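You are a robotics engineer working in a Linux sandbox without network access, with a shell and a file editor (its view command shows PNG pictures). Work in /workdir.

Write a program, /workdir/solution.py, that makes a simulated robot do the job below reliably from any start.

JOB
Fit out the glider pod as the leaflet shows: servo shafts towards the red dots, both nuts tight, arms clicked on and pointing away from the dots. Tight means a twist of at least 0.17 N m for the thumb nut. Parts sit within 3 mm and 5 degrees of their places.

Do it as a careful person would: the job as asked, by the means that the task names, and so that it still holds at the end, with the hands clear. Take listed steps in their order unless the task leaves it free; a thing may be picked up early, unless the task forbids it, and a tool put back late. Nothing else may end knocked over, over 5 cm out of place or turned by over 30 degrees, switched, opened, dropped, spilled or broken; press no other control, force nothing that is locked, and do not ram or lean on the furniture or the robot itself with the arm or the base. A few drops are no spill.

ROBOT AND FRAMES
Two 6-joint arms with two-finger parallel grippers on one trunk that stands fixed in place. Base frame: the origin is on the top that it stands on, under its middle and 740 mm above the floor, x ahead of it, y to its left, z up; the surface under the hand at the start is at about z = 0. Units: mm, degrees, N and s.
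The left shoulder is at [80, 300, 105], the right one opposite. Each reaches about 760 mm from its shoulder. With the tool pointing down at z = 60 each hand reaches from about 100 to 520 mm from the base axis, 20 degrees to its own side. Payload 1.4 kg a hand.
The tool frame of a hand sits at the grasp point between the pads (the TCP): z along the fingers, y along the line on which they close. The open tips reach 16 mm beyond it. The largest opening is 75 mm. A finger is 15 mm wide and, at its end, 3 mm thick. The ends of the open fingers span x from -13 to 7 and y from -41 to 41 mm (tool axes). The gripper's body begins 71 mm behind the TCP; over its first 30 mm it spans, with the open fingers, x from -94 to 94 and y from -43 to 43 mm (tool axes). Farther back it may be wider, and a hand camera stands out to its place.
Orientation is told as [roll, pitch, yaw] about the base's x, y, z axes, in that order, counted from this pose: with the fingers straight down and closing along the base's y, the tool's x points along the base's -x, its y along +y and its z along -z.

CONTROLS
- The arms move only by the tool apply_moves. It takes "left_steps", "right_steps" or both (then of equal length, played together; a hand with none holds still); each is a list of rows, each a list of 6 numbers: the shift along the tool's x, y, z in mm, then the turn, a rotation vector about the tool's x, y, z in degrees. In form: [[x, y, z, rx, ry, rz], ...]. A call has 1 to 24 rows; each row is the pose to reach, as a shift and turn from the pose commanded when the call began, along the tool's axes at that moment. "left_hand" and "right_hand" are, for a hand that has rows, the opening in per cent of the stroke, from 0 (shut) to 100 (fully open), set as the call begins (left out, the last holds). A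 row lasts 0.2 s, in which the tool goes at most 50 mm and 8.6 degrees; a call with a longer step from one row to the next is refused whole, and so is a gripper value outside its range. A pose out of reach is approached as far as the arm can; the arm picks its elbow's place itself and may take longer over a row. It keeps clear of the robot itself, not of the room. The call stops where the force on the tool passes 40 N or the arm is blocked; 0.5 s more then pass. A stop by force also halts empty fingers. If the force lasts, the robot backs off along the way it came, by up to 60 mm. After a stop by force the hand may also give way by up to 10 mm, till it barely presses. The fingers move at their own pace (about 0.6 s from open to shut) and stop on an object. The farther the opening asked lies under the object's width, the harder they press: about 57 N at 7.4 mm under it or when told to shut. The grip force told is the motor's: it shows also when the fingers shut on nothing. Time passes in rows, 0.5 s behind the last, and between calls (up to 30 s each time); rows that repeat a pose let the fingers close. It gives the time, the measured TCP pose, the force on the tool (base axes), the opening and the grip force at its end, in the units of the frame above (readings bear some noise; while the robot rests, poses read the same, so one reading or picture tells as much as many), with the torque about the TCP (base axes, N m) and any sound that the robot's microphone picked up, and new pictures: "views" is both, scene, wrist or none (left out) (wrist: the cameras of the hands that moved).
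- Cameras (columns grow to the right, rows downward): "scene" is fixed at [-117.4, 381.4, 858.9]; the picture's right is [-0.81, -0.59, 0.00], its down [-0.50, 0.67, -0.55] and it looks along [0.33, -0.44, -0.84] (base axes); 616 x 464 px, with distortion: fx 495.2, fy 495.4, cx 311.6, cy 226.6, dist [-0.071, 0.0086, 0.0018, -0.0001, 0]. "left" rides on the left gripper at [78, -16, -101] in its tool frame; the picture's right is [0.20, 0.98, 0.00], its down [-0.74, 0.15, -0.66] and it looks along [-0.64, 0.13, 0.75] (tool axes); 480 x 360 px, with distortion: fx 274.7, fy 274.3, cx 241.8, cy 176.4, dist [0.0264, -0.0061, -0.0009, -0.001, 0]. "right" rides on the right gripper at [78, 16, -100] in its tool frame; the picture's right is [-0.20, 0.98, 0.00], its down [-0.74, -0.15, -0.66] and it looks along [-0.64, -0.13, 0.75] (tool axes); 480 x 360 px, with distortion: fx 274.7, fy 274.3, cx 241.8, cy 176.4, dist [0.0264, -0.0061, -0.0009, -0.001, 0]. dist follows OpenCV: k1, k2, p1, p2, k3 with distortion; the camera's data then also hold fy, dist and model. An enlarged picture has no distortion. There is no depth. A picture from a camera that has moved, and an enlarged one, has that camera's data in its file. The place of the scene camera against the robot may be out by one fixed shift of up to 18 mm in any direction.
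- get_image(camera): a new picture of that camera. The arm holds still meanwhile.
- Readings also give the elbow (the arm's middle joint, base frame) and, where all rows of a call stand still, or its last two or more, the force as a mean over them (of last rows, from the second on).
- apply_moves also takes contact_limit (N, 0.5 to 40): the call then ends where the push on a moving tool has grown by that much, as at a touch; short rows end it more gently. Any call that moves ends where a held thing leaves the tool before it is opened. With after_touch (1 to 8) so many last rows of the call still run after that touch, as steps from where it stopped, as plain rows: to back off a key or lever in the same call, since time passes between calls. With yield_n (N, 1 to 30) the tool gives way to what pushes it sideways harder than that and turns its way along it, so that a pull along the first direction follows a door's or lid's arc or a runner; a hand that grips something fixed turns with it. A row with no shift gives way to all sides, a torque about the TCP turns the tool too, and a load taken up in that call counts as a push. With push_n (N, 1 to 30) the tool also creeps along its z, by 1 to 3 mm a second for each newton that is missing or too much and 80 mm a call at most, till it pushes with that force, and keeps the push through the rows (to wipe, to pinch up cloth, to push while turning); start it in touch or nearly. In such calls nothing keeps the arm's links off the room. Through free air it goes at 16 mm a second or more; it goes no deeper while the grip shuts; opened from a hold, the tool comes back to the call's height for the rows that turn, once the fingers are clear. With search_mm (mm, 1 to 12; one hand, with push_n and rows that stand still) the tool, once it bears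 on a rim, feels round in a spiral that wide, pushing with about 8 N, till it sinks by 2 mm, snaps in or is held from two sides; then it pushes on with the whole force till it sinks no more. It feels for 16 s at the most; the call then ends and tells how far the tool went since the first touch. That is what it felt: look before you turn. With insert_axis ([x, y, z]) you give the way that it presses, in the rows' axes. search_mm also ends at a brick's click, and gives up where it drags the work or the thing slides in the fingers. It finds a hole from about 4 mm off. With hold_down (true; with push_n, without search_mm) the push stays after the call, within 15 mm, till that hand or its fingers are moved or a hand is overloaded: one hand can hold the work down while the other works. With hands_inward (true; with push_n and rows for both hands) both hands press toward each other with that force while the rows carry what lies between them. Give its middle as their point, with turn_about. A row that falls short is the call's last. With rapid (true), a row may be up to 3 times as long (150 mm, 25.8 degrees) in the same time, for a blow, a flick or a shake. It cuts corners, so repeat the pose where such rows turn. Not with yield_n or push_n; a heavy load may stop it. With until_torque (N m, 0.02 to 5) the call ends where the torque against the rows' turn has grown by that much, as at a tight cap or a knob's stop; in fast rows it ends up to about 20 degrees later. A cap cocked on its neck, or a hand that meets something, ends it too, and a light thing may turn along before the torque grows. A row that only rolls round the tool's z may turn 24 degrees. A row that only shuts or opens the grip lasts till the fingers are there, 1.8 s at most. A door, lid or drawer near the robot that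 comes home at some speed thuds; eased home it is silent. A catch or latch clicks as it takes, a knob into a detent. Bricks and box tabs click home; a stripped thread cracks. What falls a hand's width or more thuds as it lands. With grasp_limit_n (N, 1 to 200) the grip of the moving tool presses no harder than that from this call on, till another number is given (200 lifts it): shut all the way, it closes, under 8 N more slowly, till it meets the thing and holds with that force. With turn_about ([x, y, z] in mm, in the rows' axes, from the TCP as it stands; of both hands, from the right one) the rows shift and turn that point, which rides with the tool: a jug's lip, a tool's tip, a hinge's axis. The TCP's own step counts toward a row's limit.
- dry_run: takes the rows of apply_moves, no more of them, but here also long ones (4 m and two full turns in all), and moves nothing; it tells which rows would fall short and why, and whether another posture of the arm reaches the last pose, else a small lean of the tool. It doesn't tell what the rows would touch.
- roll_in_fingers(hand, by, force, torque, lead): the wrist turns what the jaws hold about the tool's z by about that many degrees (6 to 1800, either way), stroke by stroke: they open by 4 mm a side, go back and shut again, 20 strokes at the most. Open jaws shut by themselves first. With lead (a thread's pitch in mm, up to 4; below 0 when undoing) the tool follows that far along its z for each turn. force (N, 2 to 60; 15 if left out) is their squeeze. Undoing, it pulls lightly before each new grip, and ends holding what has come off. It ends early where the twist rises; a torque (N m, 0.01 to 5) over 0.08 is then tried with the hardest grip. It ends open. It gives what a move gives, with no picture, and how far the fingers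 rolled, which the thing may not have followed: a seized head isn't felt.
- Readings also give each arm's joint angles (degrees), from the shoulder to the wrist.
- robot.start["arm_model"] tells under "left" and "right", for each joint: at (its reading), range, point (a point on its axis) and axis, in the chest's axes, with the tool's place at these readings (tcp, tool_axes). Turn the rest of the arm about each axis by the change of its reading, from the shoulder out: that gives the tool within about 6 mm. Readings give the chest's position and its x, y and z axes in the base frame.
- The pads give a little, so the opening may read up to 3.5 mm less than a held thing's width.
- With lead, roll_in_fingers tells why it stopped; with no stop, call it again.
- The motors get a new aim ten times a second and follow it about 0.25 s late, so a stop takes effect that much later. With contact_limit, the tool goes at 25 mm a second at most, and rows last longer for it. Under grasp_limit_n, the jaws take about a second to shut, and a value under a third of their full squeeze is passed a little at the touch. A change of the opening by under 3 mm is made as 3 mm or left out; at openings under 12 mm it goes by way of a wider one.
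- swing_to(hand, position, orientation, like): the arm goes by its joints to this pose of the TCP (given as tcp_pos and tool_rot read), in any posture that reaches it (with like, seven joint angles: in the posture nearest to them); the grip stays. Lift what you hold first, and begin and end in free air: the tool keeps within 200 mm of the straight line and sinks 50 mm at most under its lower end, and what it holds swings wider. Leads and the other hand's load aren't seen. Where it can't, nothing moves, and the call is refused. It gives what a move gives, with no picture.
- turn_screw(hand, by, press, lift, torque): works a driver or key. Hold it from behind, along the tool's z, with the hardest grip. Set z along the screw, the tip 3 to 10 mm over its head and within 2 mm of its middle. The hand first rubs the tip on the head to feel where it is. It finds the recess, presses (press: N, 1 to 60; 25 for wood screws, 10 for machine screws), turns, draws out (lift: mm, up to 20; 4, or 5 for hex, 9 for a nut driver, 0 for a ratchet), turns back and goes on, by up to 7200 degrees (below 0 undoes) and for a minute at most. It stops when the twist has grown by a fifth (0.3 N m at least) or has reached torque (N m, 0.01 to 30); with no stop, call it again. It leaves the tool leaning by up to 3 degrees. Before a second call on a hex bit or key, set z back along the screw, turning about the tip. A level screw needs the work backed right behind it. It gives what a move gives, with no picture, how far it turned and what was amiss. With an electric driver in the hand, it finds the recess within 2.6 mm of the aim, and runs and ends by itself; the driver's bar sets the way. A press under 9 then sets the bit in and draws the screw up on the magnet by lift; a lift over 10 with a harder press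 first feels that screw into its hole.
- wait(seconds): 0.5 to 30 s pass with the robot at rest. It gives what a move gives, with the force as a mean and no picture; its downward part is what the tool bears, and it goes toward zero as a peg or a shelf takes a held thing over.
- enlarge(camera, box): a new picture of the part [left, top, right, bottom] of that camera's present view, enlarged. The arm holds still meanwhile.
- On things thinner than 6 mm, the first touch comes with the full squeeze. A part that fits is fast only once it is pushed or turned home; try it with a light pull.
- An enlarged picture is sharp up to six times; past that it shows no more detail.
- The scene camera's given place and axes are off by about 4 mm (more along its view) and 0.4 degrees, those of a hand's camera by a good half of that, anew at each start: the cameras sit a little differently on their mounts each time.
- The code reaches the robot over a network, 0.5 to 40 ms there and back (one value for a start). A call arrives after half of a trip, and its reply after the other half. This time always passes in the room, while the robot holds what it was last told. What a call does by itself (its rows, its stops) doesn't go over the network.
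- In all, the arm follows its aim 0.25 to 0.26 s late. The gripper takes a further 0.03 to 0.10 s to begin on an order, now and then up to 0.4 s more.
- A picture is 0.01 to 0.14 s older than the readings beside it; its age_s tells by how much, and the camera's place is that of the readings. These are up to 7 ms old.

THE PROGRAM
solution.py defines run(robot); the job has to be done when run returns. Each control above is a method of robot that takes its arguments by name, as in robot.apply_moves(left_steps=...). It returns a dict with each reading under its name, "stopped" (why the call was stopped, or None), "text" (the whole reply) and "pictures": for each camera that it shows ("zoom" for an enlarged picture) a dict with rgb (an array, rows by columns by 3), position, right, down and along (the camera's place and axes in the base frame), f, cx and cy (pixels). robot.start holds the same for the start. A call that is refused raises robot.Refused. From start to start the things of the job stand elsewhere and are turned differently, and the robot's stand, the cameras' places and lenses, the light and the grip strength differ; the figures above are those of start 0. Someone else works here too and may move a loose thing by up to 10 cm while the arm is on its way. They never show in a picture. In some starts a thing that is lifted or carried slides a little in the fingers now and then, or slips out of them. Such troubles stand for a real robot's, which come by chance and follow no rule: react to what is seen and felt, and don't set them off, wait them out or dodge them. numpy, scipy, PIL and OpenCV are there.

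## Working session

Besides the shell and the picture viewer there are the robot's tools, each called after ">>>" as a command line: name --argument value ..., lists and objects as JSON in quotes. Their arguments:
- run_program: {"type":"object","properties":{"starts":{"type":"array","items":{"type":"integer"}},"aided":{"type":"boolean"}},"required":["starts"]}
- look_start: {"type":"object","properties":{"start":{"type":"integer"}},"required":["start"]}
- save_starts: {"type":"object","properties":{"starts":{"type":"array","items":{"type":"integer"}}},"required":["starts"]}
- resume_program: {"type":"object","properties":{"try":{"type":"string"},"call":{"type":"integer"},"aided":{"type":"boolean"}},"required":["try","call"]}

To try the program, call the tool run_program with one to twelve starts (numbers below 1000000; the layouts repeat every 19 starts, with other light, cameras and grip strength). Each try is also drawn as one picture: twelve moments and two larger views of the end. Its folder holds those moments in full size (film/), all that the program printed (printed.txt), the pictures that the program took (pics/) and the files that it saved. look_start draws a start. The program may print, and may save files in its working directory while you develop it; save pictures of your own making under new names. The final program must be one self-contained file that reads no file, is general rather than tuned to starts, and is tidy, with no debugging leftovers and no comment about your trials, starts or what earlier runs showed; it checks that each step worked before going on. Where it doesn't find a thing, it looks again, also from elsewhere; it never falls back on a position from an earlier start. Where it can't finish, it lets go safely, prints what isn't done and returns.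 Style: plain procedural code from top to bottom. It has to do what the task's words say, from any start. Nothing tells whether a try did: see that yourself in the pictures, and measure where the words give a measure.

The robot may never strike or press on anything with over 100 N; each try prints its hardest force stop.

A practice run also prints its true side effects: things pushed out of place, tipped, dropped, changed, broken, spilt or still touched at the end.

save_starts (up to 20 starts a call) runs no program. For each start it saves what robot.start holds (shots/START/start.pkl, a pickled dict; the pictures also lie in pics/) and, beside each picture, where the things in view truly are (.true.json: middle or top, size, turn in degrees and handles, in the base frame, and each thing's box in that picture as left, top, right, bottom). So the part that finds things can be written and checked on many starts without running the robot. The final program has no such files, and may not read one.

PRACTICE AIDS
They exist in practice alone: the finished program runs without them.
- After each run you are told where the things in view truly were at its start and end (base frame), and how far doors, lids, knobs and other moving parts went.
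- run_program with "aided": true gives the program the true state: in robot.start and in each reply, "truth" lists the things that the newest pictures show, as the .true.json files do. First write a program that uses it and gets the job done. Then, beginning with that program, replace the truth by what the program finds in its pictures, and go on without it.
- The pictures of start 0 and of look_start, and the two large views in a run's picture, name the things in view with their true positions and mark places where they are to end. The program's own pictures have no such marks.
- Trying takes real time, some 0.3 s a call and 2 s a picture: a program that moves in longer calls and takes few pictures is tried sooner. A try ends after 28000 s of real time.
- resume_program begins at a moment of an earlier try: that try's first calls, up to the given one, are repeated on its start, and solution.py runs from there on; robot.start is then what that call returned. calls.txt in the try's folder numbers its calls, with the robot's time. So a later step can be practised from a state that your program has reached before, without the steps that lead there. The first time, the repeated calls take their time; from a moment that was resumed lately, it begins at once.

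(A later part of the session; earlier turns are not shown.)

```bash
cd /workdir && awk '/WAY #667/,/WAY #809/' runs/062_start302/log.txt | grep -v -E "find_held|relocate|find_again" | cut -c1-230; echo ======; awk '/WAY #410/,/WAY #1413/' runs/062_start397/log.txt | grep -E "WAY|approach|around|dragged|put |pick |examine [0-9]|STOP|short|heard|leant|tumbled" | grep -v "torque grew" | sed -E "s/\('(arm|battery)[^)]*\),? ?//g" | cut -c1-200; echo =====; awk '/WAY #1172/,/END/' runs/062_start359/log.txt | grep -E "WAY|approach|around|dragged|put |pick |examine [0-9]|STOP|short|heard|leant" | cut -c1-220
```

```text
WAY #667 nut right 24 -37 False o43 [ 137.67 -359.74   -2.  ] 81.13 
  #672 near True [-25.7   9.5 132.   73.3  96.4  -7.8] [ 0.51 -1.51 -3.45  0.11 -0.56  0.13] F [ 0.2 -0.4  0.7] M [0.02 0.06 0.02] w 42.80 0.20 t 726.90
  #676 apply_moves   right hand out of reach, approached as far as the arm can: row 2 (row 2: the arm would meet the robot's body; short by 10.0 mm and 0.0 degrees)
  #676   off [-25.7  10.1 132.6  72.2  96.4  -7.8] [ 7.39 -1.17 -7.27  0.18 -0.57  0.06] F [-0.3 -1.3  1.3] M [-0.02  0.03 -0.03] w 42.80 0.10 t 728.90
  #677 apply_moves   right hand out of reach, approached as far as the arm can: row 2 (row 2: the arm would meet the robot's body; short by 5.0 mm and 0.0 degrees)
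  #677   off [-25.7  10.1 132.6  72.2  96.4  -7.8] [ 10.42  -1.07 -11.25   0.18  -0.57   0.06] F [-0.4 -0.5  1. ] M [0.02 0.04 0.03] w 42.80 0.10 t 729.80
  #678 pick False  F [-1.3 -0.3 -1.3] M [-0.01 -0.03 -0.02] w 42.80 0.10 t 731.10
  around [('battery', 285, 218, 5), ('arm', 198, -242, 16), ('arm', 251, -242, 15), ('nut?', 521, -33, 2), ('arm', 303, -239, 15)]
CK 678
  survey left
  survey right
    lie search 3 nut up sh 0.96 at [ 136. -355.    0.]
    lie examine 3 nut up sh 0.96 at [ 136. -355.    0.]
    v102 examine sh 0.65 86 [-0.4   0.82  3.04  0.    0.    0.01]
    v102 examine sh 0.66 87 [ 0.38 -0.85  3.11 -0.   -0.    0.01]
WAY #778 nut right 24 -37 False o33 [ 136.07 -353.62    3.11] 168.01 
  #783 near True [-46.3   9.7 132.5  72.8  88.2   2.4] [ 1.1   1.51 -0.42 -0.51  0.01  0.3 ] F [ 1.2 -0.4  1.6] M [ 0.07  0.02 -0.04] w 32.80 0.10 t 833.90
  #787 near True [-46.3  10.4 132.   72.9  88.8   2.4] [ 1.01 -0.14  0.57  0.05  0.17  0.23] F [0.  1.2 1. ] M [0.02 0.01 0.  ] w 32.80 0.00 t 835.70
    shut dz -0.12 [-0.19 -0.62  0.12] 22.70
  #797 pick True  F [ 0.1  0.6 -0.9] M [-0.01  0.    0.05] w 22.70 51.10 t 841.80
  low None
  #809 put True at [300. -90.   0.]  F [ 0.1 -0.1 -0.9] M [0.05 0.02 0.01] w 35.60 0.10 t 855.40
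WAY #809 nut left 24 0 True o43 [300.87 -88.63   1.  ] 166.06 
======
WAY #410 nut right 24 0 True o43 [ 123.31 -196.49   -2.  ] 115.12 
  approach False lost [ 126.68 -198.22   -0.08]
    lie examine 3 nut up sh 0.95 at [ 155. -169.    0.]
  around [('nut', 138, -360, -2), ('nut', 155, -170, 2)]
WAY #531 nut right 24 -37 False o33 [ 138.33 -359.9    -2.  ] 69.94 
  #550 pick True  F [-0.9  1.1 -0.3] M [ 0.   -0.04 -0.04] w 23.20 51.10 t 481.60
  #562 put True at [ 195. -360.    0.]  F [ 1.4  0.1 -0.9] M [-0.02 -0.04  0.  ] w 36.00 0.00 t 491.90
WAY #651 nut right 24 0 True o43 [ 194.9  -359.52    1.  ] 55.76 
  #666 pick True  F [-0.4 -1.1 -1.4] M [-0.06 -0.02  0.  ] w 23.20 50.90 t 521.10
WAY #829 nut right 0 -20 drag o4 [ 154.93 -170.02    2.33] -115.01 
  #843 dragged to [ 135. -195.    2.]  F [ 1.8 -1.8 -0.8] M [-0.02  0.07  0.03] w 3.70 0.10 t 811.50
    lie examine 3 nut (0, 35, 0) sh 0.95 at [ 160. -173.    3.]
  around [('nut~', 160, -173, 3)]
WAY #896 nut right 0 0 drag o4 [ 160.04 -172.8     2.7 ] -96.00 MOVE
    tumbled v101 True [-0.22  0.87  0.66]
  #907 dragged to [ 136. -190.    3.]  F [-1.6  0.6 -2.1] M [ 0.01 -0.06 -0.03] w 3.70 0.00 t 868.70
    lie examine 3 nut (0, 35, 0) sh 0.96 at [ 156. -175.    3.]
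  around [('nut~', 156, -175, 3)]
WAY #944 nut left 24 15 False o43 [ 156.44 -174.58    2.7 ] -126.00 MOVE
    tumbled v107 True [-2.12  4.35 -4.37]
    tumbled v108 False [0. 0. 0.]
  approach False known [ 154.33 -170.23   -1.67]
    lie examine 3 nut (0, 180, 0) sh 0.90 at [ 156. -177.   13.]
  around [('nut~', 156, -177, 13)]
WAY #1024 nut right 0 -20 drag o4 [ 155.83 -177.37   13.  ] 176.00 MOVE
    tumbled v115 True [0. 0. 0.]
  #1035 dragged to [ 135. -195.   13.]  F [-0.1 -0.7 -0.6] M [0.   0.   0.02] w 3.70 0.00 t 1001.00
    lie examine 3 nut (0, 35, 0) sh 0.97 at [ 156. -174.    3.]
  around [('nut~', 156, -174, 3)]
WAY #1090 nut right 0 0 drag o4 [ 156.48 -174.02    2.7 ] -120.00 MOVE
    tumbled v120 True [-0.51  1.12  0.99]
  #1101 dragged to [ 138. -191.    3.]  F [-0.6 -1.4 -2.3] M [ 0.04 -0.03 -0.02] w 3.70 0.10 t 1057.50
    lie examine 3 nut (0, 35, 0) sh 0.97 at [ 157. -174.    3.]
  around [('nut~', 157, -174, 3)]
WAY #1163 nut right 0 0 drag o4 [ 156.72 -174.07    2.7 ] -122.00 MOVE
    tumbled v126 True [-0.77  1.38  1.32]
  #1174 dragged to [ 138. -191.    3.]  F [ 2.4 -1.2 -2.6] M [ 0.03 -0.08  0.05] w 3.10 0.20 t 1127.50
    lie examine 3 nut (0, 35, 0) sh 0.97 at [ 155. -174.    3.]
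  around [('nut~', 155, -174, 3)]
WAY #1235 nut right 0 0 drag o4 [ 155.48 -173.58    2.7 ] -112.00 MOVE
    tumbled v132 True [-0.5   1.12  1.  ]
  #1246 dragged to [  92. -160.    3.]  F [ 0.9 -0.1 -1.1] M [ 0.04 -0.04  0.  ] w 4.70 0.00 t 1198.90
    lie examine 3 nut (0, 35, 0) sh 0.96 at [ 128. -165.    3.]
  around [('nut~', 128, -165, 3)]
WAY #1282 nut left 24 25 False o43 [ 128.16 -164.75    2.7 ] -150.00 MOVE
    tumbled v138 False [0. 0. 0.]
  approach False known [ 128.16 -164.75    2.7 ]
    lie examine 3 nut (0, 35, 0) sh 0.93 at [ 127. -166.    3.]
  around [('nut~', 127, -166, 3)]
WAY #1323 nut left 24 15 False o43 [ 127.01 -166.13    2.7 ] -161.00 TURN
    tumbled v145 True [-0.02  0.59 -0.39]
  #1333 pick True  F [-1.1  8.5 -3.2] M [-0.04  0.01  0.  ] w 23.90 51.40 t 1307.30
  #1340 put False at [ 375. -210.    0.]  F [-1.4  2.  -1.3] M [-0.04 -0.01 -0.01] w 36.00 0.00 t 1322.20
    lie examine 3 nut up sh 0.99 at [ 375. -211.    0.]
  around [('nut', 374, -210, 3)]
WAY #1385 nut right 24 0 False o43 [ 373.56 -210.11    2.88] -127.97 
  #1400 pick True  F [-0.1 -0.6 -2.8] M [ 0.02  0.02 -0.04] w 23.60 51.00 t 1384.60
  #1413 put True at [285.  45.   0.]  F [ 1.4  0.8 -0.9] M [ 0.   -0.01  0.01] w 35.60 0.00 t 1401.50
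WAY #1413 nut left 24 0 True o43 [285.69  44.43  -1.54] 37.06 
=====
WAY #1172 battery left 29 0 True o48 [286.41 218.52   1.4 ] 11.17 
  #1187 pick True  F [-0.5  1.1 -2.2] M [-0.01 -0.04  0.01] w 28.40 51.10 t 1224.60
  #1189 apply_moves STOP stopped in row 7 (left hand): the held thing left the tool; the commanded pose is now the measured one stopped in row 7 (left hand): the held thing left the tool; the commanded pose is now the me
    lie examine 3 battery up sh 0.78 at [268. 208.   0.]
  around [('nut?', 523, -32, 2), ('battery', 269, 208, 0)]
WAY #1242 battery left 29 0 True o48 [268.61 207.82  -0.14] 157.05 
  #1257 pick True  F [ 0.7  0.2 -1.8] M [ 0.03 -0.02  0.02] w 28.40 51.00 t 1285.80
  #1259 apply_moves STOP stopped in row 4 (left hand): the held thing left the tool; the commanded pose is now the measured one stopped in row 4 (left hand): the held thing left the tool; the commanded pose is now the me
    lie examine 3 battery (180, 0, 0) sh 0.72 at [283. 240.  29.]
  around [('nut?', 523, -32, 2), ('battery~', 283, 240, 29), ('battery?', 231, 175, -1)]
WAY #1310 battery left 52 0 False o71 [283.43 239.92  29.  ] -22.00 MOVE
  #1320 pick True  F [ 1.3  0.4 -2.1] M [ 0.02 -0.03  0.03] w 51.50 51.20 t 1344.40
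  #1327 put False at [285. 240.  29.]  F [-6.1  0.9 -2.6] M [ 0.02 -0.06  0.06] w 61.60 0.10 t 1355.90
    lie examine 3 battery (90, 0, 0) sh 0.63 at [299. 237.  14.]
  around [('nut?', 523, -32, 2), ('battery?', 231, 175, -1), ('battery~', 299, 237, 14)]
WAY #1385 battery left 29 0 False o48 [299.33 237.29  14.5 ] -104.00 MOVE
  #1394 pick True  F [ 1.9 -0.8 -2.9] M [-0.01 -0.01  0.02] w 28.40 50.70 t 1407.70
  #1401 put False at [256. 273.  14.]  F [-0.4  1.4 -1.5] M [-0.03 -0.04 -0.04] w 41.60 0.10 t 1420.40
    lie examine 3 battery (180, 0, 0) sh 0.81 at [271. 271.  29.]
  around [('nut?', 523, -32, 2), ('battery?', 231, 175, -1), ('battery~', 271, 271, 29)]
WAY #1435 battery left 52 -25 False o71 [270.64 271.01  29.  ] 77.00 TURN
  #1444 pick True  F [ 1.  -0.4 -2.1] M [-0.05 -0.01  0.01] w 51.50 51.00 t 1468.00
  #1450 put False at [350. 290.  20.]  F [ 0.9  0.1 -2.5] M [-0.01 -0.04 -0.03] w 61.60 0.10 t 1477.80
    lie examine 3 battery up sh 0.75 at [363. 304.   0.]
  around [('nut?', 523, -32, 2), ('battery?', 231, 175, -1), ('battery', 363, 304, -1)]
WAY #1483 battery left 29 0 True o48 [363.35 303.79  -0.75] -44.16 
  #1499 pick True  F [-0.5  0.3 -2.5] M [-0.01 -0.07  0.  ] w 28.40 51.30 t 1532.50
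```

```bash
cd /workdir && ls && cat build.sh dev.sh && ls src && wc -l src/*.py && diff -r src src_050 | head -120
```

```text
__pycache__
build.sh
dev.sh
pics
runs
shots
solution.py
src
src_020
src_022
src_025
src_032
src_034
src_038
src_047
src_048
src_050
start0
tmp
#!/bin/bash
# build.sh [extra dev files]: concatenates the sources into solution.py
cd /workdir
cat src/[a-h]_*.py "$@" > solution.py && python -m py_compile solution.py && wc -l solution.py
#!/bin/bash
# dev.sh [RUN CALL]: builds the logging version, optionally resuming from a checkpoint
cd /workdir
if [ -n "$1" ]; then echo "RESUME=('$1',$2)" > src/x_res.py; else echo "RESUME=None" > src/x_res.py; fi
./build.sh src/x_dev.py src/x_exp.py src/x_res.py; date
a_base.py
b_edges.py
c_vision.py
c_wshapes.py
d_motion.py
e_find.py
f_handle.py
g_fit.py
h_main.py
x_dev.py
x_drop.py
x_drop2.py
x_drop3.py
x_dry.py
x_exp.py
x_force.py
x_pos.py
x_res.py
x_sw.py
x_t1.py
x_win.py
   176 src/a_base.py
   135 src/b_edges.py
   209 src/c_vision.py
   146 src/c_wshapes.py
   243 src/d_motion.py
   310 src/e_find.py
   434 src/f_handle.py
   165 src/g_fit.py
   107 src/h_main.py
    45 src/x_dev.py
    35 src/x_drop.py
    32 src/x_drop2.py
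    39 src/x_drop3.py
    20 src/x_dry.py
    72 src/x_exp.py
     6 src/x_force.py
    30 src/x_pos.py
     1 src/x_res.py
    13 src/x_sw.py
    20 src/x_t1.py
    24 src/x_win.py
  2262 total
diff -r src/e_find.py src_050/e_find.py
54c54
<     """A thing that is doubtful, loose, held or fitted. Its score tells how well it was seen: infinite from near."""
---
>     """A thing that is doubtful, loose, held or fitted."""
59c59
<     job.things, thing.score = [other for other in job.things if other is not thing], 0
---
>     job.things = [other for other in job.things if other is not thing]
diff -r src/f_handle.py src_050/f_handle.py
81,82c81
<     past = 2 if grip.opening > grip.width + 10 else 0.5   # a narrow grip is the last resort
<     over, near, end = lifted(hand, tool), solve(hand, raised(tool, grip.over), 0), solve(hand, shifted(-past, 0, -past) @ tool, 0)
---
>     over, near, end = lifted(hand, tool), solve(hand, raised(tool, grip.over), 0), solve(hand, shifted(-2, 0, -2) @ tool, 0)
257,265c256,261
<     outlines = [OUTLINES[thing.kind]]
<     if thing.kind == "nut":   # from straight above, its face may mirror the light and look white
<         outlines.append(nut_outline(BRIGHT))
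<     for outline in outlines:
<         fits = [fit(views, outline, guess, (5, 5, 4, 0.05, 0.05, 8), reach, solids_at(thing.kind, guess)) for guess, reach in guesses]
<         best = max(fits, key=lambda one: one.hits)
<         if best.share > KNOWN[thing.kind] and best.hits > 0.5 * len(outline):
<             thing.pose, thing.state, thing.score = settled(job, views[1], thing.kind, best.pose), "loose", np.inf
<             return True
---
>     fits = [fit(views, OUTLINES[thing.kind], guess, (5, 5, 4, 0.05, 0.05, 8), reach, solids_at(thing.kind, guess))
>             for guess, reach in guesses]
>     best = max(fits, key=lambda one: one.hits)
>     if best.share > KNOWN[thing.kind] and best.hits > 0.5 * len(OUTLINES[thing.kind]):
>         thing.pose, thing.state, thing.score = settled(job, views[1], thing.kind, best.pose), "loose", np.inf
>         return True
349c345
<     """Presses lightly on the thing under the fingers and draws it over the table."""
---
>     """Presses lightly on the thing and draws it over the table."""
351,358c347,355
<     strike_off(job, thing)
<     glide(job, hand, thing.pose @ way.grip.pose, 3)
<     push(job, hand, 4)
<     tool, thing.pose = true_tool(hand), way.pose
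<     end = shifted(*(way.pose @ way.grip.pose - tool)[:2, 3]) @ tool
<     glide(job, hand, end, 6, push_n=4, insert_axis=(-tool[2, :3]).tolist())
<     ease_off(job, hand)
<     rise(job, hand, way.grip.over)
---
>     if approach(job, way):
>         strike_off(job, thing)
>         glide(job, hand, thing.pose @ way.grip.pose, 3)
>         push(job, hand, 4)
>         tool, thing.pose = true_tool(hand), way.pose
>         end = shifted(*(way.pose @ way.grip.pose - tool)[:2, 3]) @ tool
>         glide(job, hand, end, 6, push_n=4, insert_axis=(-tool[2, :3]).tolist())
>         ease_off(job, hand)
>         rise(job, hand, way.grip.over)
376c373
<     """Takes the thing under the fingers and lifts it a little. Tells whether the hand holds it."""
---
>     """Takes the thing and lifts it a little. Tells whether the hand holds it."""
377a375,376
>     if not approach(job, way):
>         return False
diff -r src/h_main.py src_050/h_main.py
47,51c47,48
<         attempt, from_afar = (way.hand, way.thing.pose @ way.grip.pose), way.thing.score < np.inf
<         near = approach(job, way)
<         if from_afar and way.thing.score == np.inf and (not near or way.aim == "drag"):
<             continue   # now that its exact place is known, another grip may do
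<         if near and way.aim == "drag":
---
>         attempt = way.hand, way.thing.pose @ way.grip.pose
>         if way.aim == "drag":
53c50
<         elif not near or not pick(job, way):
---
>         elif not pick(job, way):
diff -r src/x_exp.py src_050/x_exp.py
72d71
< spy('approach',lambda r,job,w: r or say('  approach False','known' if w.thing.score==np.inf else 'lost',w.thing.pose[:3,3]))
Only in src: x_win.py
```

```bash
cd /workdir && cp -r src src_062 && ./build.sh && cp solution.py tmp/solution_plain_062.py && sed -n 1,520p solution.py
```

```text
1925 solution.py
"""Fits out the glider pod: servos, clamp frame, thumb nuts, servo arms and battery.

Poses are 4 x 4 matrices in the base frame (mm). A hand has a read pose, which the motors report,
and a true pose, which is worked out from what its camera sees of the pod.
"""
from types import SimpleNamespace

import cv2
import numpy as np
from scipy.ndimage import maximum_filter1d
from scipy.optimize import least_squares
from scipy.spatial.transform import Rotation

inv, norm = np.linalg.inv, np.linalg.norm


# ---------------------------------------------------------------- poses

def shifted(x=0.0, y=0.0, z=0.0, rx=0.0, ry=0.0, rz=0.0):
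    """The pose of a shift and a rotation vector in degrees."""
    pose = np.eye(4)
    pose[:3, :3] = cv2.Rodrigues(np.radians([rx, ry, rz]))[0]
    pose[:3, 3] = x, y, z
    return pose


def as_step(pose):
    """The six numbers that shifted() turns into this pose."""
    return np.r_[pose[:3, 3], Rotation.from_matrix(pose[:3, :3]).as_rotvec(degrees=True)]


def turned_about(point, turn):
    pose = shifted(0, 0, 0, *turn)
    pose[:3, 3] = point - pose[:3, :3] @ point
    return pose


def carried(pose, points):
    return np.asarray(points, float) @ pose[:3, :3].T + pose[:3, 3]


def yaw_of(pose):
    return np.degrees(np.arctan2(pose[1, 0], pose[0, 0]))


def tilt_of(pose):
    return np.degrees(np.arccos(min(1.0, abs(pose[2, 2]))))


def levelled(pose):
    return shifted(*pose[:3, 3], rz=yaw_of(pose))


def raised(pose, height):
    return shifted(z=height) @ pose


def apart(one, other):
    """The level distance between two poses."""
    return norm(one[:2, 3] - other[:2, 3])


def wrapped(angle):
    return (angle + 180) % 360 - 180


DOWN = shifted(ry=180)   # the tool with its fingers down and its camera looking along +x


# ---------------------------------------------------------------- the arms' kinematics

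CAMERA_PLACE = {"left": (78.3, -15.8, -100.7), "right": (78.3, 15.8, -100.7)}
# Spread of the errors: six joint offsets, four joints' sag, the base's shift and tilt, the camera's seat.
ERROR_SPREAD = np.r_[3, 1.5, 1.5, 2, 2, 2.5, 0.2, 0.3, 1.0, 1.0, 16, 16, 4, 0.8, 0.8, 1.5, 0.7, 1.0, [0.3] * 3]


def new_hand(start, name):
    model = start["arm_model"][name]
    real = [i for i, axis in enumerate(model["axis"]) if any(axis)]
    chest = np.array(start["chest position"])
    axes = np.array(model["axis"])[real]
    tool = np.eye(4)
    tool[:3, :3] = Rotation.from_matrix(np.array(model["tool_axes"]).T).as_matrix()
    tool[:3, 3] = chest + model["tcp"]
    hand = SimpleNamespace(
        name=name, side=1 if name == "left" else -1, real=real, tool_at=tool,
        at=np.array(model["at"])[real], limits=np.array(model["range"])[real],
        points=np.array(model["point"])[real] + chest, axes=axes / norm(axes, axis=1)[:, None],
        errors=np.zeros(len(ERROR_SPREAD)), sightings=[], patch=np.eye(4), held=None)
    take_readings(hand, start)
    hand.mount = inv(hand.read) @ stated_camera(start["pictures"][name])
    hand.mount[:3, 3] = CAMERA_PLACE[name]
    return hand


def take_readings(hand, reply):
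    hand.read = shifted(*reply[hand.name + "_tcp_pos"])
    hand.read[:3, :3] = Rotation.from_euler("xyz", reply[hand.name + "_tool_rot"], degrees=True).as_matrix()
    hand.read = hand.read @ DOWN
    hand.joints = np.array(reply[hand.name + "_joint angles"])[hand.real]
    hand.width = reply[hand.name + "_gripper_width"]
    if hand.held:
        hand.held.pose = true_tool(hand) @ hand.held.in_hand


def stated_camera(picture):
    pose = shifted(*picture["position"])
    pose[:3, :3] = Rotation.from_matrix(np.c_[picture["right"], picture["down"], picture["along"]]).as_matrix()
    return pose


def chain(hand, joints):
    """The tool's pose at these joint angles, and a point on each joint's axis and its direction."""
    pose, points, axes = np.eye(4), [], []
    for point, axis, angle in zip(hand.points, hand.axes, joints - hand.at):
        points.append(pose[:3, :3] @ point + pose[:3, 3])
        axes.append(pose[:3, :3] @ axis)
        pose = pose @ turned_about(point, axis * angle)
    return pose @ hand.tool_at, np.array(points), np.array(axes)


def arm_error(posture, errors):
    """What takes a read pose to the true one in this posture, as chain() gives it."""
    tool, points, axes = posture
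    weight_at = carried(tool, (-35, 0, -120))
    loads = np.cross(weight_at - points, (0, 0, -0.012))
    angles = errors[:6] + np.r_[0, errors[6:10], 0] * (loads * axes).sum(1)
    pose = shifted(*errors[10:13]) @ turned_about(points[0], (*errors[13:15], 0))
    for point, axis, angle in zip(points, axes, angles):
        pose = pose @ turned_about(point, axis * angle)
    return pose


def true_pose(hand, posture, read):
    return hand.patch @ arm_error(posture, hand.errors) @ read @ shifted(*hand.errors[15:])


def true_tool(hand):
    return true_pose(hand, chain(hand, hand.joints), hand.read)


def bearing(hand, point):
    """The direction from the arm's base to a point, in degrees."""
    return np.degrees(np.arctan2(point[1] - hand.points[0, 1], point[0] - hand.points[0, 0]))


def solve(hand, pose, margin=3.0):
    """The joint angles that bring the true tool to this pose, or None where they come within the margin of a limit."""
    azimuth = bearing(hand, carried(pose, (-44, 0, 0)))
    roll = wrapped(yaw_of(pose @ DOWN) - azimuth)
    if abs(roll) > 150:
        return None
    joints = np.array([azimuth * hand.axes[0, 2], 25, 85, 60, 90, roll * hand.axes[5, 2]])
    for _ in range(10):
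        tool, points, axes = posture = chain(hand, joints)
        now = true_pose(hand, posture, tool)
        miss = np.r_[pose[:3, 3] - now[:3, 3], np.degrees(cv2.Rodrigues(pose[:3, :3] @ now[:3, :3].T)[0][:, 0])]
        if abs(miss).max() < 0.1:
            inside = (joints > hand.limits[:, 0] + margin) & (joints < hand.limits[:, 1] - margin)
            return joints if inside.all() and 30 < joints[2] < 150 and 25 < joints[4] < 155 else None
        slopes = np.r_[np.radians(np.cross(axes, now[:3, 3] - points)).T, axes.T]
        step = np.linalg.lstsq(slopes, miss, rcond=None)[0]
        joints = joints + step * min(1, 30 / abs(step).max())
    return None


def calibrate(hand):
    """Fits the arm's errors to all places where its camera was found to be."""
    def misses(errors):
        rows = [errors / ERROR_SPREAD]
        for posture, read, seen in hand.sightings:
            miss = as_step(inv(seen) @ arm_error(posture, errors) @ read @ shifted(*errors[15:]))
            rows.append(miss / (0.5, 0.5, 0.5, 0.2, 0.2, 0.15))
        return np.concatenate(rows)
    hand.errors = least_squares(misses, hand.errors, loss="soft_l1", f_scale=2.0, max_nfev=8).x
    hand.patch = np.eye(4)


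# ---------------------------------------------------------------- the things' outlines
# An outline is a list of edge points: place, direction along and inward, the height of the edge where its
# wall faces the camera, and the mix of red, green, blue and yellowness that rises from the outside to the inside.
# A solid is a box: its pose and its half sizes.

BRIGHT, DARK, ANY = np.array([1, 1, 1, 0]) / 3, np.array([-1, -1, -1, 0]) / 3, np.zeros(4)
RED, BLUE, BRASS = np.array([0.8, -0.8, 0, 0]), np.array([-0.25, -0.25, 0.8, 0]), np.array([0.7, 0, -0.7, 0])
YELLOW = np.array([0, 0, 0, 1])
DECK = 56.2
POCKETS = (-45, 0, 45)
STUDS = (-90, 90)
BAY = 152


def edge(start, end, height, colour, foot=None, gap=3.0):
    """Points along a level edge that has the inside on its left."""
    start, end = np.array(start, float), np.array(end, float)
    length = norm(end - start)
    count = max(2, round(length / gap))
    dx, dy = (end - start) / length
    return np.array([[*(start + (end - start) * (k + 0.5) / count), height, dx, dy, 0, -dy, dx, 0,
                      height if foot is None else foot, *colour] for k in range(count)])


def polygon(corners, height, colour, foot=None, gap=3.0):
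    return np.vstack([edge(a, b, height, colour, foot, gap) for a, b in zip(corners, corners[1:] + corners[:1])])


def box_corners(x, y, half_x, half_y):
    return [(x - half_x, y - half_y), (x + half_x, y - half_y), (x + half_x, y + half_y), (x - half_x, y + half_y)]


def circle(x, y, radius, height, colour, foot=None, count=12, arc=(0, 360)):
    angles = np.radians(arc[0] + (arc[1] - arc[0]) * (np.arange(count) + 0.5) / count)
    return np.array([[x + radius * c, y + radius * s, height, -s, c, 0, -c, -s, 0,
                      height if foot is None else foot, *colour] for c, s in zip(np.cos(angles), np.sin(angles))])


def ridge(corners, inward, colour, gap=2.0):
    """Points along a line through corners in space."""
    rows = []
    for start, end in zip(np.array(corners[:-1], float), np.array(corners[1:], float)):
        count = max(2, round(norm(end - start) / gap))
        for k in range(count):
            point = start + (end - start) * (k + 0.5) / count
            rows.append([*point, *(end - start) / norm(end - start), *inward, point[2], *colour])
    return np.array(rows)


def solid(xs, ys, zs):
    limits = np.array([xs, ys, zs], float)
    return shifted(*limits.mean(1)), abs(limits[:, 1] - limits[:, 0]) / 2


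def solids_at(kind, pose):
    return [(pose @ place, half) for place, half in SOLIDS[kind]]


def finger_outline(width):
    rows = []
    for side in (-1, 1):
        back = [(6.5, side * (width / 2 + y), z) for y, z in ((3.25, 12.4), (5.65, -0.7), (7.9, -12.1), (13.2, -24.6))]
        pad = [(x, side * width / 2, z) for x, z in ((4.5, 15), (-4.3, 14.9), (-6.1, 13), (-16.5, 1.4), (-23.5, -8.4))]
        rows += [ridge(back, (0, -side, 0), DARK), ridge(pad, (0, side, 0), DARK)]
    return np.vstack(rows)


def finger_sections(width, side):
    """The corners of a finger's cross-sections from its tip up, in the tool frame."""
    return np.array([[(x, side * (width / 2 + y), z) for x in (6.5, rear) for y in (0, thick)]
                     for z, rear, thick in ((15, -5.5, 3), (2, -17, 5.5), (-12, -29, 8), (-25, -42, 13), (-42, -62, 24),
                                            (-52, -94, 30), (-72, -94, 30))])


def pod_outline():
    rows = [polygon(box_corners(0, BAY, 18.4, 30), DECK, DARK, gap=5),
            polygon(box_corners(0, 2.5, 35, 112.5), DECK, BLUE, gap=8)]
    for y in POCKETS:
        rows += [polygon(box_corners(0, y, 20.3, 10.3), DECK, DARK), circle(31, y, 2.6, DECK, RED, count=8)]
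    return np.vstack(rows + [circle(0, y, 7, DECK + 1.5, BLUE, DECK) for y in STUDS])


def servo_outline():
    rows = [polygon(box_corners(-7.95, 0, 9.55, 8.05), 39.1, BRIGHT, gap=2), circle(10.1, 0, 2.45, 45.3, BRASS, 41.7, count=10)]
    for end in (-1, 1):
        rows += [circle(end * 24, y, 1.85, 29.4, BRASS, count=8) for y in (-4.8, 4.8)]
        for height, up in ((10.7, 1), (20.6, -1)):
            rows += [ridge([(-17, end * 10.1, height), (17, end * 10.1, height)], (0, 0, up), BLUE, 5),
                     ridge([(end * 20.1, -7, height), (end * 20.1, 7, height)], (0, 0, up), BLUE, 5)]
    return np.vstack(rows)


def frame_outline():
    corners = [(64, -28), (101, -11), (101, 11), (64, 28)]
    rows = [polygon(corners + [(-x, -y) for x, y in corners], 4, RED, 0, gap=6)]
    rows += [polygon(box_corners(x, 0, 10.65, 20.65), 0, -RED, 4, gap=4) for x in POCKETS]
    return np.vstack(rows + [circle(x, 0, 3, 4, DARK, count=8) for x in STUDS])


def nut_outline(rim=YELLOW):
    return np.vstack([circle(0, 0, 12, 13, rim, 5.4, count=32), circle(0, 0, 2.85, 13, ANY)])


def arm_outline():
    rows = [circle(0, 0, 5.8, 9.7, BRIGHT, 0, count=14, arc=(-120, 120)), edge((-27, 1), (-27, -1), 9.5, BRIGHT, 6.5),
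            edge((-6, 4.55), (-23, 2.9), 9.5, BRIGHT, 6.5, gap=2), edge((-23, -2.9), (-6, -4.55), 9.5, BRIGHT, 6.5, gap=2)]
    return np.vstack(rows + [circle(x, 0, 0.8, 9.5, DARK, count=4) for x in (-12, -16, -20, -24)])


def battery_outline():
    rows = []
    for end in (-1, 1):
        rows += [edge((end * 21, -end * 6), (end * 21, end * 6), 29, BRIGHT, gap=1.2),
                 edge((end * 18, end * 8.85), (-end * 18, end * 8.85), 29, BRIGHT, gap=2.5)]
    return np.vstack(rows)


OUTLINES = {"pod": pod_outline(), "servo": servo_outline(), "frame": frame_outline(), "nut": nut_outline(),
            "arm": arm_outline(), "battery": battery_outline()}
SOLIDS = {
    "pod": [solid((-x, x), ys, (0, top)) for x, ys, top in (
        (9, (-185, -165), 46), (19, (-165, -150), 52), (27, (-150, -135), 55), (38, (-135, 185), DECK), (24, (185, 236), 50),
        (56, (-137, 182), 14), (56, (-107, -83), 46), (56, (88, 112), 46))]
    + [solid((-2.5, 2.5), (y - 2.5, y + 2.5), (DECK, DECK + 18.5)) for y in STUDS],
    "servo": [solid((-20, 20), (-10, 10), (0, 39)), solid((-27, 27), (-8.8, 8.8), (26.8, 29.4)),
              solid((8.5, 11.5), (-1.5, 1.5), (39, 45))],
    "frame": [solid((end * x0, end * x1), (-y, y), (0, 4)) for end in (-1, 1)
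              for x0, x1, y in ((9, 36, 28), (54, 70, 28), (70, 86, 22), (86, 101, 15))]
    + [solid((-66, 66), (side * 19, side * 29), (0, 4)) for side in (-1, 1)],
    "nut": [solid((-9, 9), (-9, 9), (0, 13))],
    "arm": [solid((-4.5, 4.5), (-4.5, 4.5), (0, 9.5)), solid((-26, 0), (-3, 3), (6.5, 9.5))],
    "battery": [solid((-26, 26), (-14.5, 14.5), (0, 29))],
}


# ---------------------------------------------------------------- fitting outlines to pictures

def pixels(view, points):
    """Where points, given in the camera's frame, lie in its picture."""
    depth = np.maximum(points[..., 2], 1.0)
    x, y = points[..., 0] / depth, points[..., 1] / depth
    k1, k2, p1, p2, _ = view.dist
    r2 = np.minimum(x * x + y * y, 2.0)
    grow = 1 + k1 * r2 + k2 * r2 * r2
    u = x * grow + 2 * p1 * x * y + p2 * (r2 + 2 * x * x)
    v = y * grow + 2 * p2 * x * y + p1 * (r2 + 2 * y * y)
    return np.stack([view.fx * u + view.cx, view.fy * v + view.cy], -1)


def with_yellowness(rgb):
    """The picture with a fourth channel, in which brass stands out however light or dark it mirrors."""
    return np.dstack([rgb, 110 * np.log((rgb[..., 1] + 40) / (rgb[..., 2] + 40))])


def new_view(picture, camera):
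    rgb = picture["rgb"].astype(np.float32)
    return SimpleNamespace(
        rgb=rgb, channels=with_yellowness(rgb), camera=camera, fx=picture["f"], fy=picture.get("fy", picture["f"]),
        cx=picture["cx"], cy=picture["cy"], dist=np.asarray(picture.get("dist", np.zeros(5)), float), hidden=None)


def in_sight(view, uv, border=3):
    """Which of these pixels lie in the picture and are not covered by the hand."""
    rows, columns = view.rgb.shape[:2]
    u, v = uv[..., 0], uv[..., 1]
    inside = (u > border) & (u < columns - 1 - border) & (v > border) & (v < rows - 1 - border)
    if view.hidden is not None:
        inside &= ~view.hidden[np.clip(v, 0, rows - 1).astype(int), np.clip(u, 0, columns - 1).astype(int)]
    return inside


def shows(view, point):
    seen = carried(inv(view.camera), point)
    return seen[2] > 20 and in_sight(view, pixels(view, seen))


def covered_by_hand(view, tool, width):
    """The part of the picture that the fingers and the gripper's body cover."""
    hulls = [[(x, y, z) for x in (-62, 4) for y in (-70, 70) for z in (-58, -100)]]
    for side in (-1, 1):
        sections = finger_sections(width, side)
        hulls += [np.vstack(pair) for pair in zip(sections, sections[1:])]
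    mask = np.zeros(view.rgb.shape[:2], np.uint8)
    for hull in hulls:
        corners = cv2.convexHull(pixels(view, carried(inv(view.camera) @ tool, hull)).astype(np.int32))
        cv2.fillConvexPoly(mask, corners, 1)
    return cv2.dilate(mask, np.ones((round(view.fx / 110) * 2 + 1,) * 2, np.uint8)) > 0


def behind(points, eye, solids):
    """Which points are hidden from the eye by one of the solids."""
    hidden = np.zeros(len(points), bool)
    for pose, half in solids:
        start, end = carried(inv(pose), points), carried(inv(pose), eye)
        way = np.where(abs(end - start) < 1e-6, 1e-6, end - start)
        one, other = (0.7 - half - start) / way, (half - 0.7 - start) / way
        enter, leave = np.minimum(one, other).max(1), np.maximum(one, other).min(1)
        hidden |= (enter < leave) & (leave > 0) & (enter < 1)
    return hidden


def edge_places(view, outline, pose):
    """The outline's points as the view sees them: in the thing's frame, in pixels, the way inward and pixels per mm."""
    to_camera = inv(view.camera) @ pose
    eye = inv(to_camera)[:3, 3]
    points, along, inward = outline[:, 0:3].copy(), outline[:, 3:6], outline[:, 6:9]
    facing = ((eye - points) * inward).sum(1) < 0
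    points[:, 2] = np.where(facing, outline[:, 9], points[:, 2])
    seen = carried(to_camera, points)
    uv = pixels(view, seen)
    tangent = pixels(view, carried(to_camera, points + 0.1 * along)) - uv
    across = tangent[:, ::-1] * (1, -1) / np.maximum(norm(tangent, axis=1), 1e-9)[:, None]
    zoom = ((pixels(view, carried(to_camera, points + 0.1 * inward)) - uv) * across).sum(1) / 0.1
    return points, uv, across * np.sign(zoom)[:, None], abs(zoom)


def visible_part(view, outline, pose, solids):
    points, uv, _, zoom = edge_places(view, outline, pose)
    depth = carried(inv(view.camera) @ pose, points)[:, 2]
    clear = ~behind(carried(pose, points), view.camera[:3, 3], solids)
    return outline[clear & in_sight(view, uv) & (depth > 20) & (zoom * depth > 0.25 * view.fx)]


def find_edges(view, uv, across, colours, reach):
    """How far inward from each pixel, within its reach, the colour changes most as expected; and by how much."""
    steps = np.linspace(-1, 1, 25)[None] * reach[:, None]
    half = np.maximum(0.9, reach / 10)[:, None]
    sideways = across[:, ::-1] * (1, -1)
    change = 0
    for sign in (1, -1):
        for lane in (-1, 0, 1):
            at = (uv + lane * sideways)[:, None] + across[:, None] * (steps + sign * half)[..., None]
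            samples = cv2.remap(view.channels, at.astype(np.float32), None, cv2.INTER_LINEAR, borderMode=cv2.BORDER_REPLICATE)
            change = change + sign * samples / 3
    rise = np.where(colours.any(1)[:, None], np.einsum("nsc,nc->ns", change, colours), norm(change[..., :3], axis=2) / 2)
    favoured = rise * (1 - 0.4 * np.linspace(-1, 1, 25) ** 2)
    peak = np.zeros(rise.shape, bool)
    peak[:, 1:-1] = (rise[:, 1:-1] >= rise[:, :-2]) & (rise[:, 1:-1] >= rise[:, 2:])
    best = np.clip(np.argmax(np.where(peak, favoured, -1e9), 1), 1, 23)
    row = np.arange(len(uv))
    before, top, after = rise[row, best - 1], rise[row, best], rise[row, best + 1]
    fine = np.clip(0.5 * (before - after) / np.minimum(before - 2 * top + after, -1e-6), -1, 1)
    return steps[row, best] + fine * reach / 12, np.where(peak[row, best], top, 0)


def fit(views, outline, guess, spread, reach, solids=(), pivot=np.eye(4)):
    """Moves a thing from its guessed pose till its outline lies on the edges in the views.

    spread tells how far it may be off along and about the axes of the pivot (a pose in its own frame), and
    reach (mm) how far edges are looked for at first. Points behind the solids are left out.
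    Gives the pose, the share of the points in sight that found their edge, and their number.
    """
    pose, stiffness = guess, 1 / np.asarray(spread, float) ** 2
    reaches = [reach * 0.6 ** k for k in range(9) if reach * 0.6 ** k > 0.9] + [0.8, 0.8]
    nudges = [pivot @ shifted(*step) @ inv(pivot) for step in np.eye(6) * 0.01]
    parts = [visible_part(view, outline, guess, solids) for view in views]
    for reach in reaches:
        slopes, misses, scales = [], [], []
        for view, part in zip(views, parts):
            if not len(part):
                continue
            points, uv, across, zoom = edge_places(view, part, pose)
            span = np.maximum(reach * zoom, 2.0)
            offset, rise = find_edges(view, uv, across, part[:, 10:], span)
            good = (rise > 9) & in_sight(view, uv)
            to_camera = inv(view.camera) @ pose
            moved = [((pixels(view, carried(to_camera @ nudge, points)) - uv) * across).sum(1) / 0.01 for nudge in nudges]
            slopes.append(np.array(moved).T[good])
            misses.append(offset[good])
            scales.append(span[good] / 4)
        if sum(map(len, misses)) < 6:
            return SimpleNamespace(pose=guess, share=0.0, hits=0)
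        slopes, misses, scales = np.vstack(slopes), np.concatenate(misses), np.concatenate(scales)
        strayed, step = as_step(inv(guess @ pivot) @ pose @ pivot), np.zeros(6)
        for soften in (3, 2, 1.3, 1, 1):
            weights = 1 / (1 + ((misses - slopes @ step) / (scales * soften)) ** 2) ** 2 / scales ** 2
            step = np.linalg.solve(slopes.T @ (slopes * weights[:, None]) + np.diag(stiffness),
                                   slopes.T @ (weights * misses) - stiffness * strayed)
        pose = pose @ pivot @ shifted(*step) @ inv(pivot)
    hits = int((abs(misses - slopes @ step) < 1.5 * scales).sum())
    return SimpleNamespace(pose=pose, share=hits / sum(map(len, parts)), hits=hits)


# ---------------------------------------------------------------- spotting things in a picture

def on_plane(view, uv, height):
    """Where the lines of sight through these pixels meet a level plane."""
    matrix = np.array([[view.fx, 0, view.cx], [0, view.fy, view.cy], [0, 0, 1]])
    flat = cv2.undistortPoints(np.asarray(uv, float).reshape(-1, 1, 2), matrix, view.dist)[:, 0]
    rays = np.c_[flat, np.ones(len(flat))] @ view.camera[:3, :3].T
    return view.camera[:3, 3] + rays * ((height - view.camera[2, 3]) / np.minimum(rays[:, 2], -0.05))[:, None]


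def whiteness(rgb):
    return rgb.min(2)


def redness(rgb):
    return (rgb[..., 0] - rgb[..., 1]) / (rgb[..., 0] + rgb[..., 1] + 20)


def brassiness(rgb):
    return (rgb[..., 0] - rgb[..., 2]) / (rgb[..., 0] + rgb[..., 2] + 20)


def patches(view, measure, levels, height, size):
    """The poses on the table under level patches or holes of this length and width."""
    values, found = measure(cv2.GaussianBlur(view.rgb, (0, 0), 0.7)), []
    for level in levels:
        for contour in cv2.findContours((values > level).astype(np.uint8), cv2.RETR_LIST, cv2.CHAIN_APPROX_SIMPLE)[0]:
            if cv2.contourArea(contour) < 25 or not in_sight(view, contour[:, 0], 0).all():
                continue
            (x, y), sides, angle = cv2.minAreaRect(on_plane(view, contour, height)[:, :2].astype(np.float32))
            pose = shifted(x, y, rz=angle if sides[0] > sides[1] else angle + 90)
            fitting = (abs(np.sort(sides)[::-1] - size) < 2 + 0.25 * np.array(size)).all()
            if fitting and norm(view.camera[:2, 3] - (x, y)) < 450 and all(apart(pose, other) > 2 for other in found):
                found.append(pose)
    return found


# How each kind shows: a measure of colour, its levels, the patch's height and size, and the thing's poses from there.
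WHITE_LEVELS = (190, 160, 130, 100, 220)
MARKS = {
    "pod": (whiteness, (100, 70, 130), DECK, (40.6, 20.6),
            [shifted(rz=turn) @ shifted(y=y) for turn in (0, 180) for y in POCKETS]),
    "servo": (whiteness, WHITE_LEVELS, 39, (19, 16), [shifted(rz=turn) @ shifted(8) for turn in (0, 90, 180, 270)]),
    "frame": (redness, (0.3,), 2, (41, 20), [shifted(0, y, rz=90) for y in POCKETS]),
    "nut": (brassiness, (0.3, 0.12, 0.5), 11, (26, 23), [shifted()]),
    "arm": (whiteness, WHITE_LEVELS, 8, (34, 14), [shifted(rz=turn) @ shifted(10.5) for turn in (0, 180)]),
    "battery": (whiteness, WHITE_LEVELS, 29, (42, 18), [shifted()]),
}


def spot(view, kind, floor=0, spread=(4, 4, 3, 0.7, 0.7, 8)):
    """The fits of this kind's outline at all patches that could belong to it, standing at the height of the floor."""
    measure, levels, height, size, offsets = MARKS[kind]
    found = []
    for patch in patches(view, measure, levels, floor + height, size):
        fits = [fit([view], OUTLINES[kind], guess, spread, 4, solids_at(kind, guess))
                for guess in (raised(patch @ offset, floor) for offset in offsets)]
        found.append(max(fits, key=lambda one: one.hits * one.share))
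    return found
```

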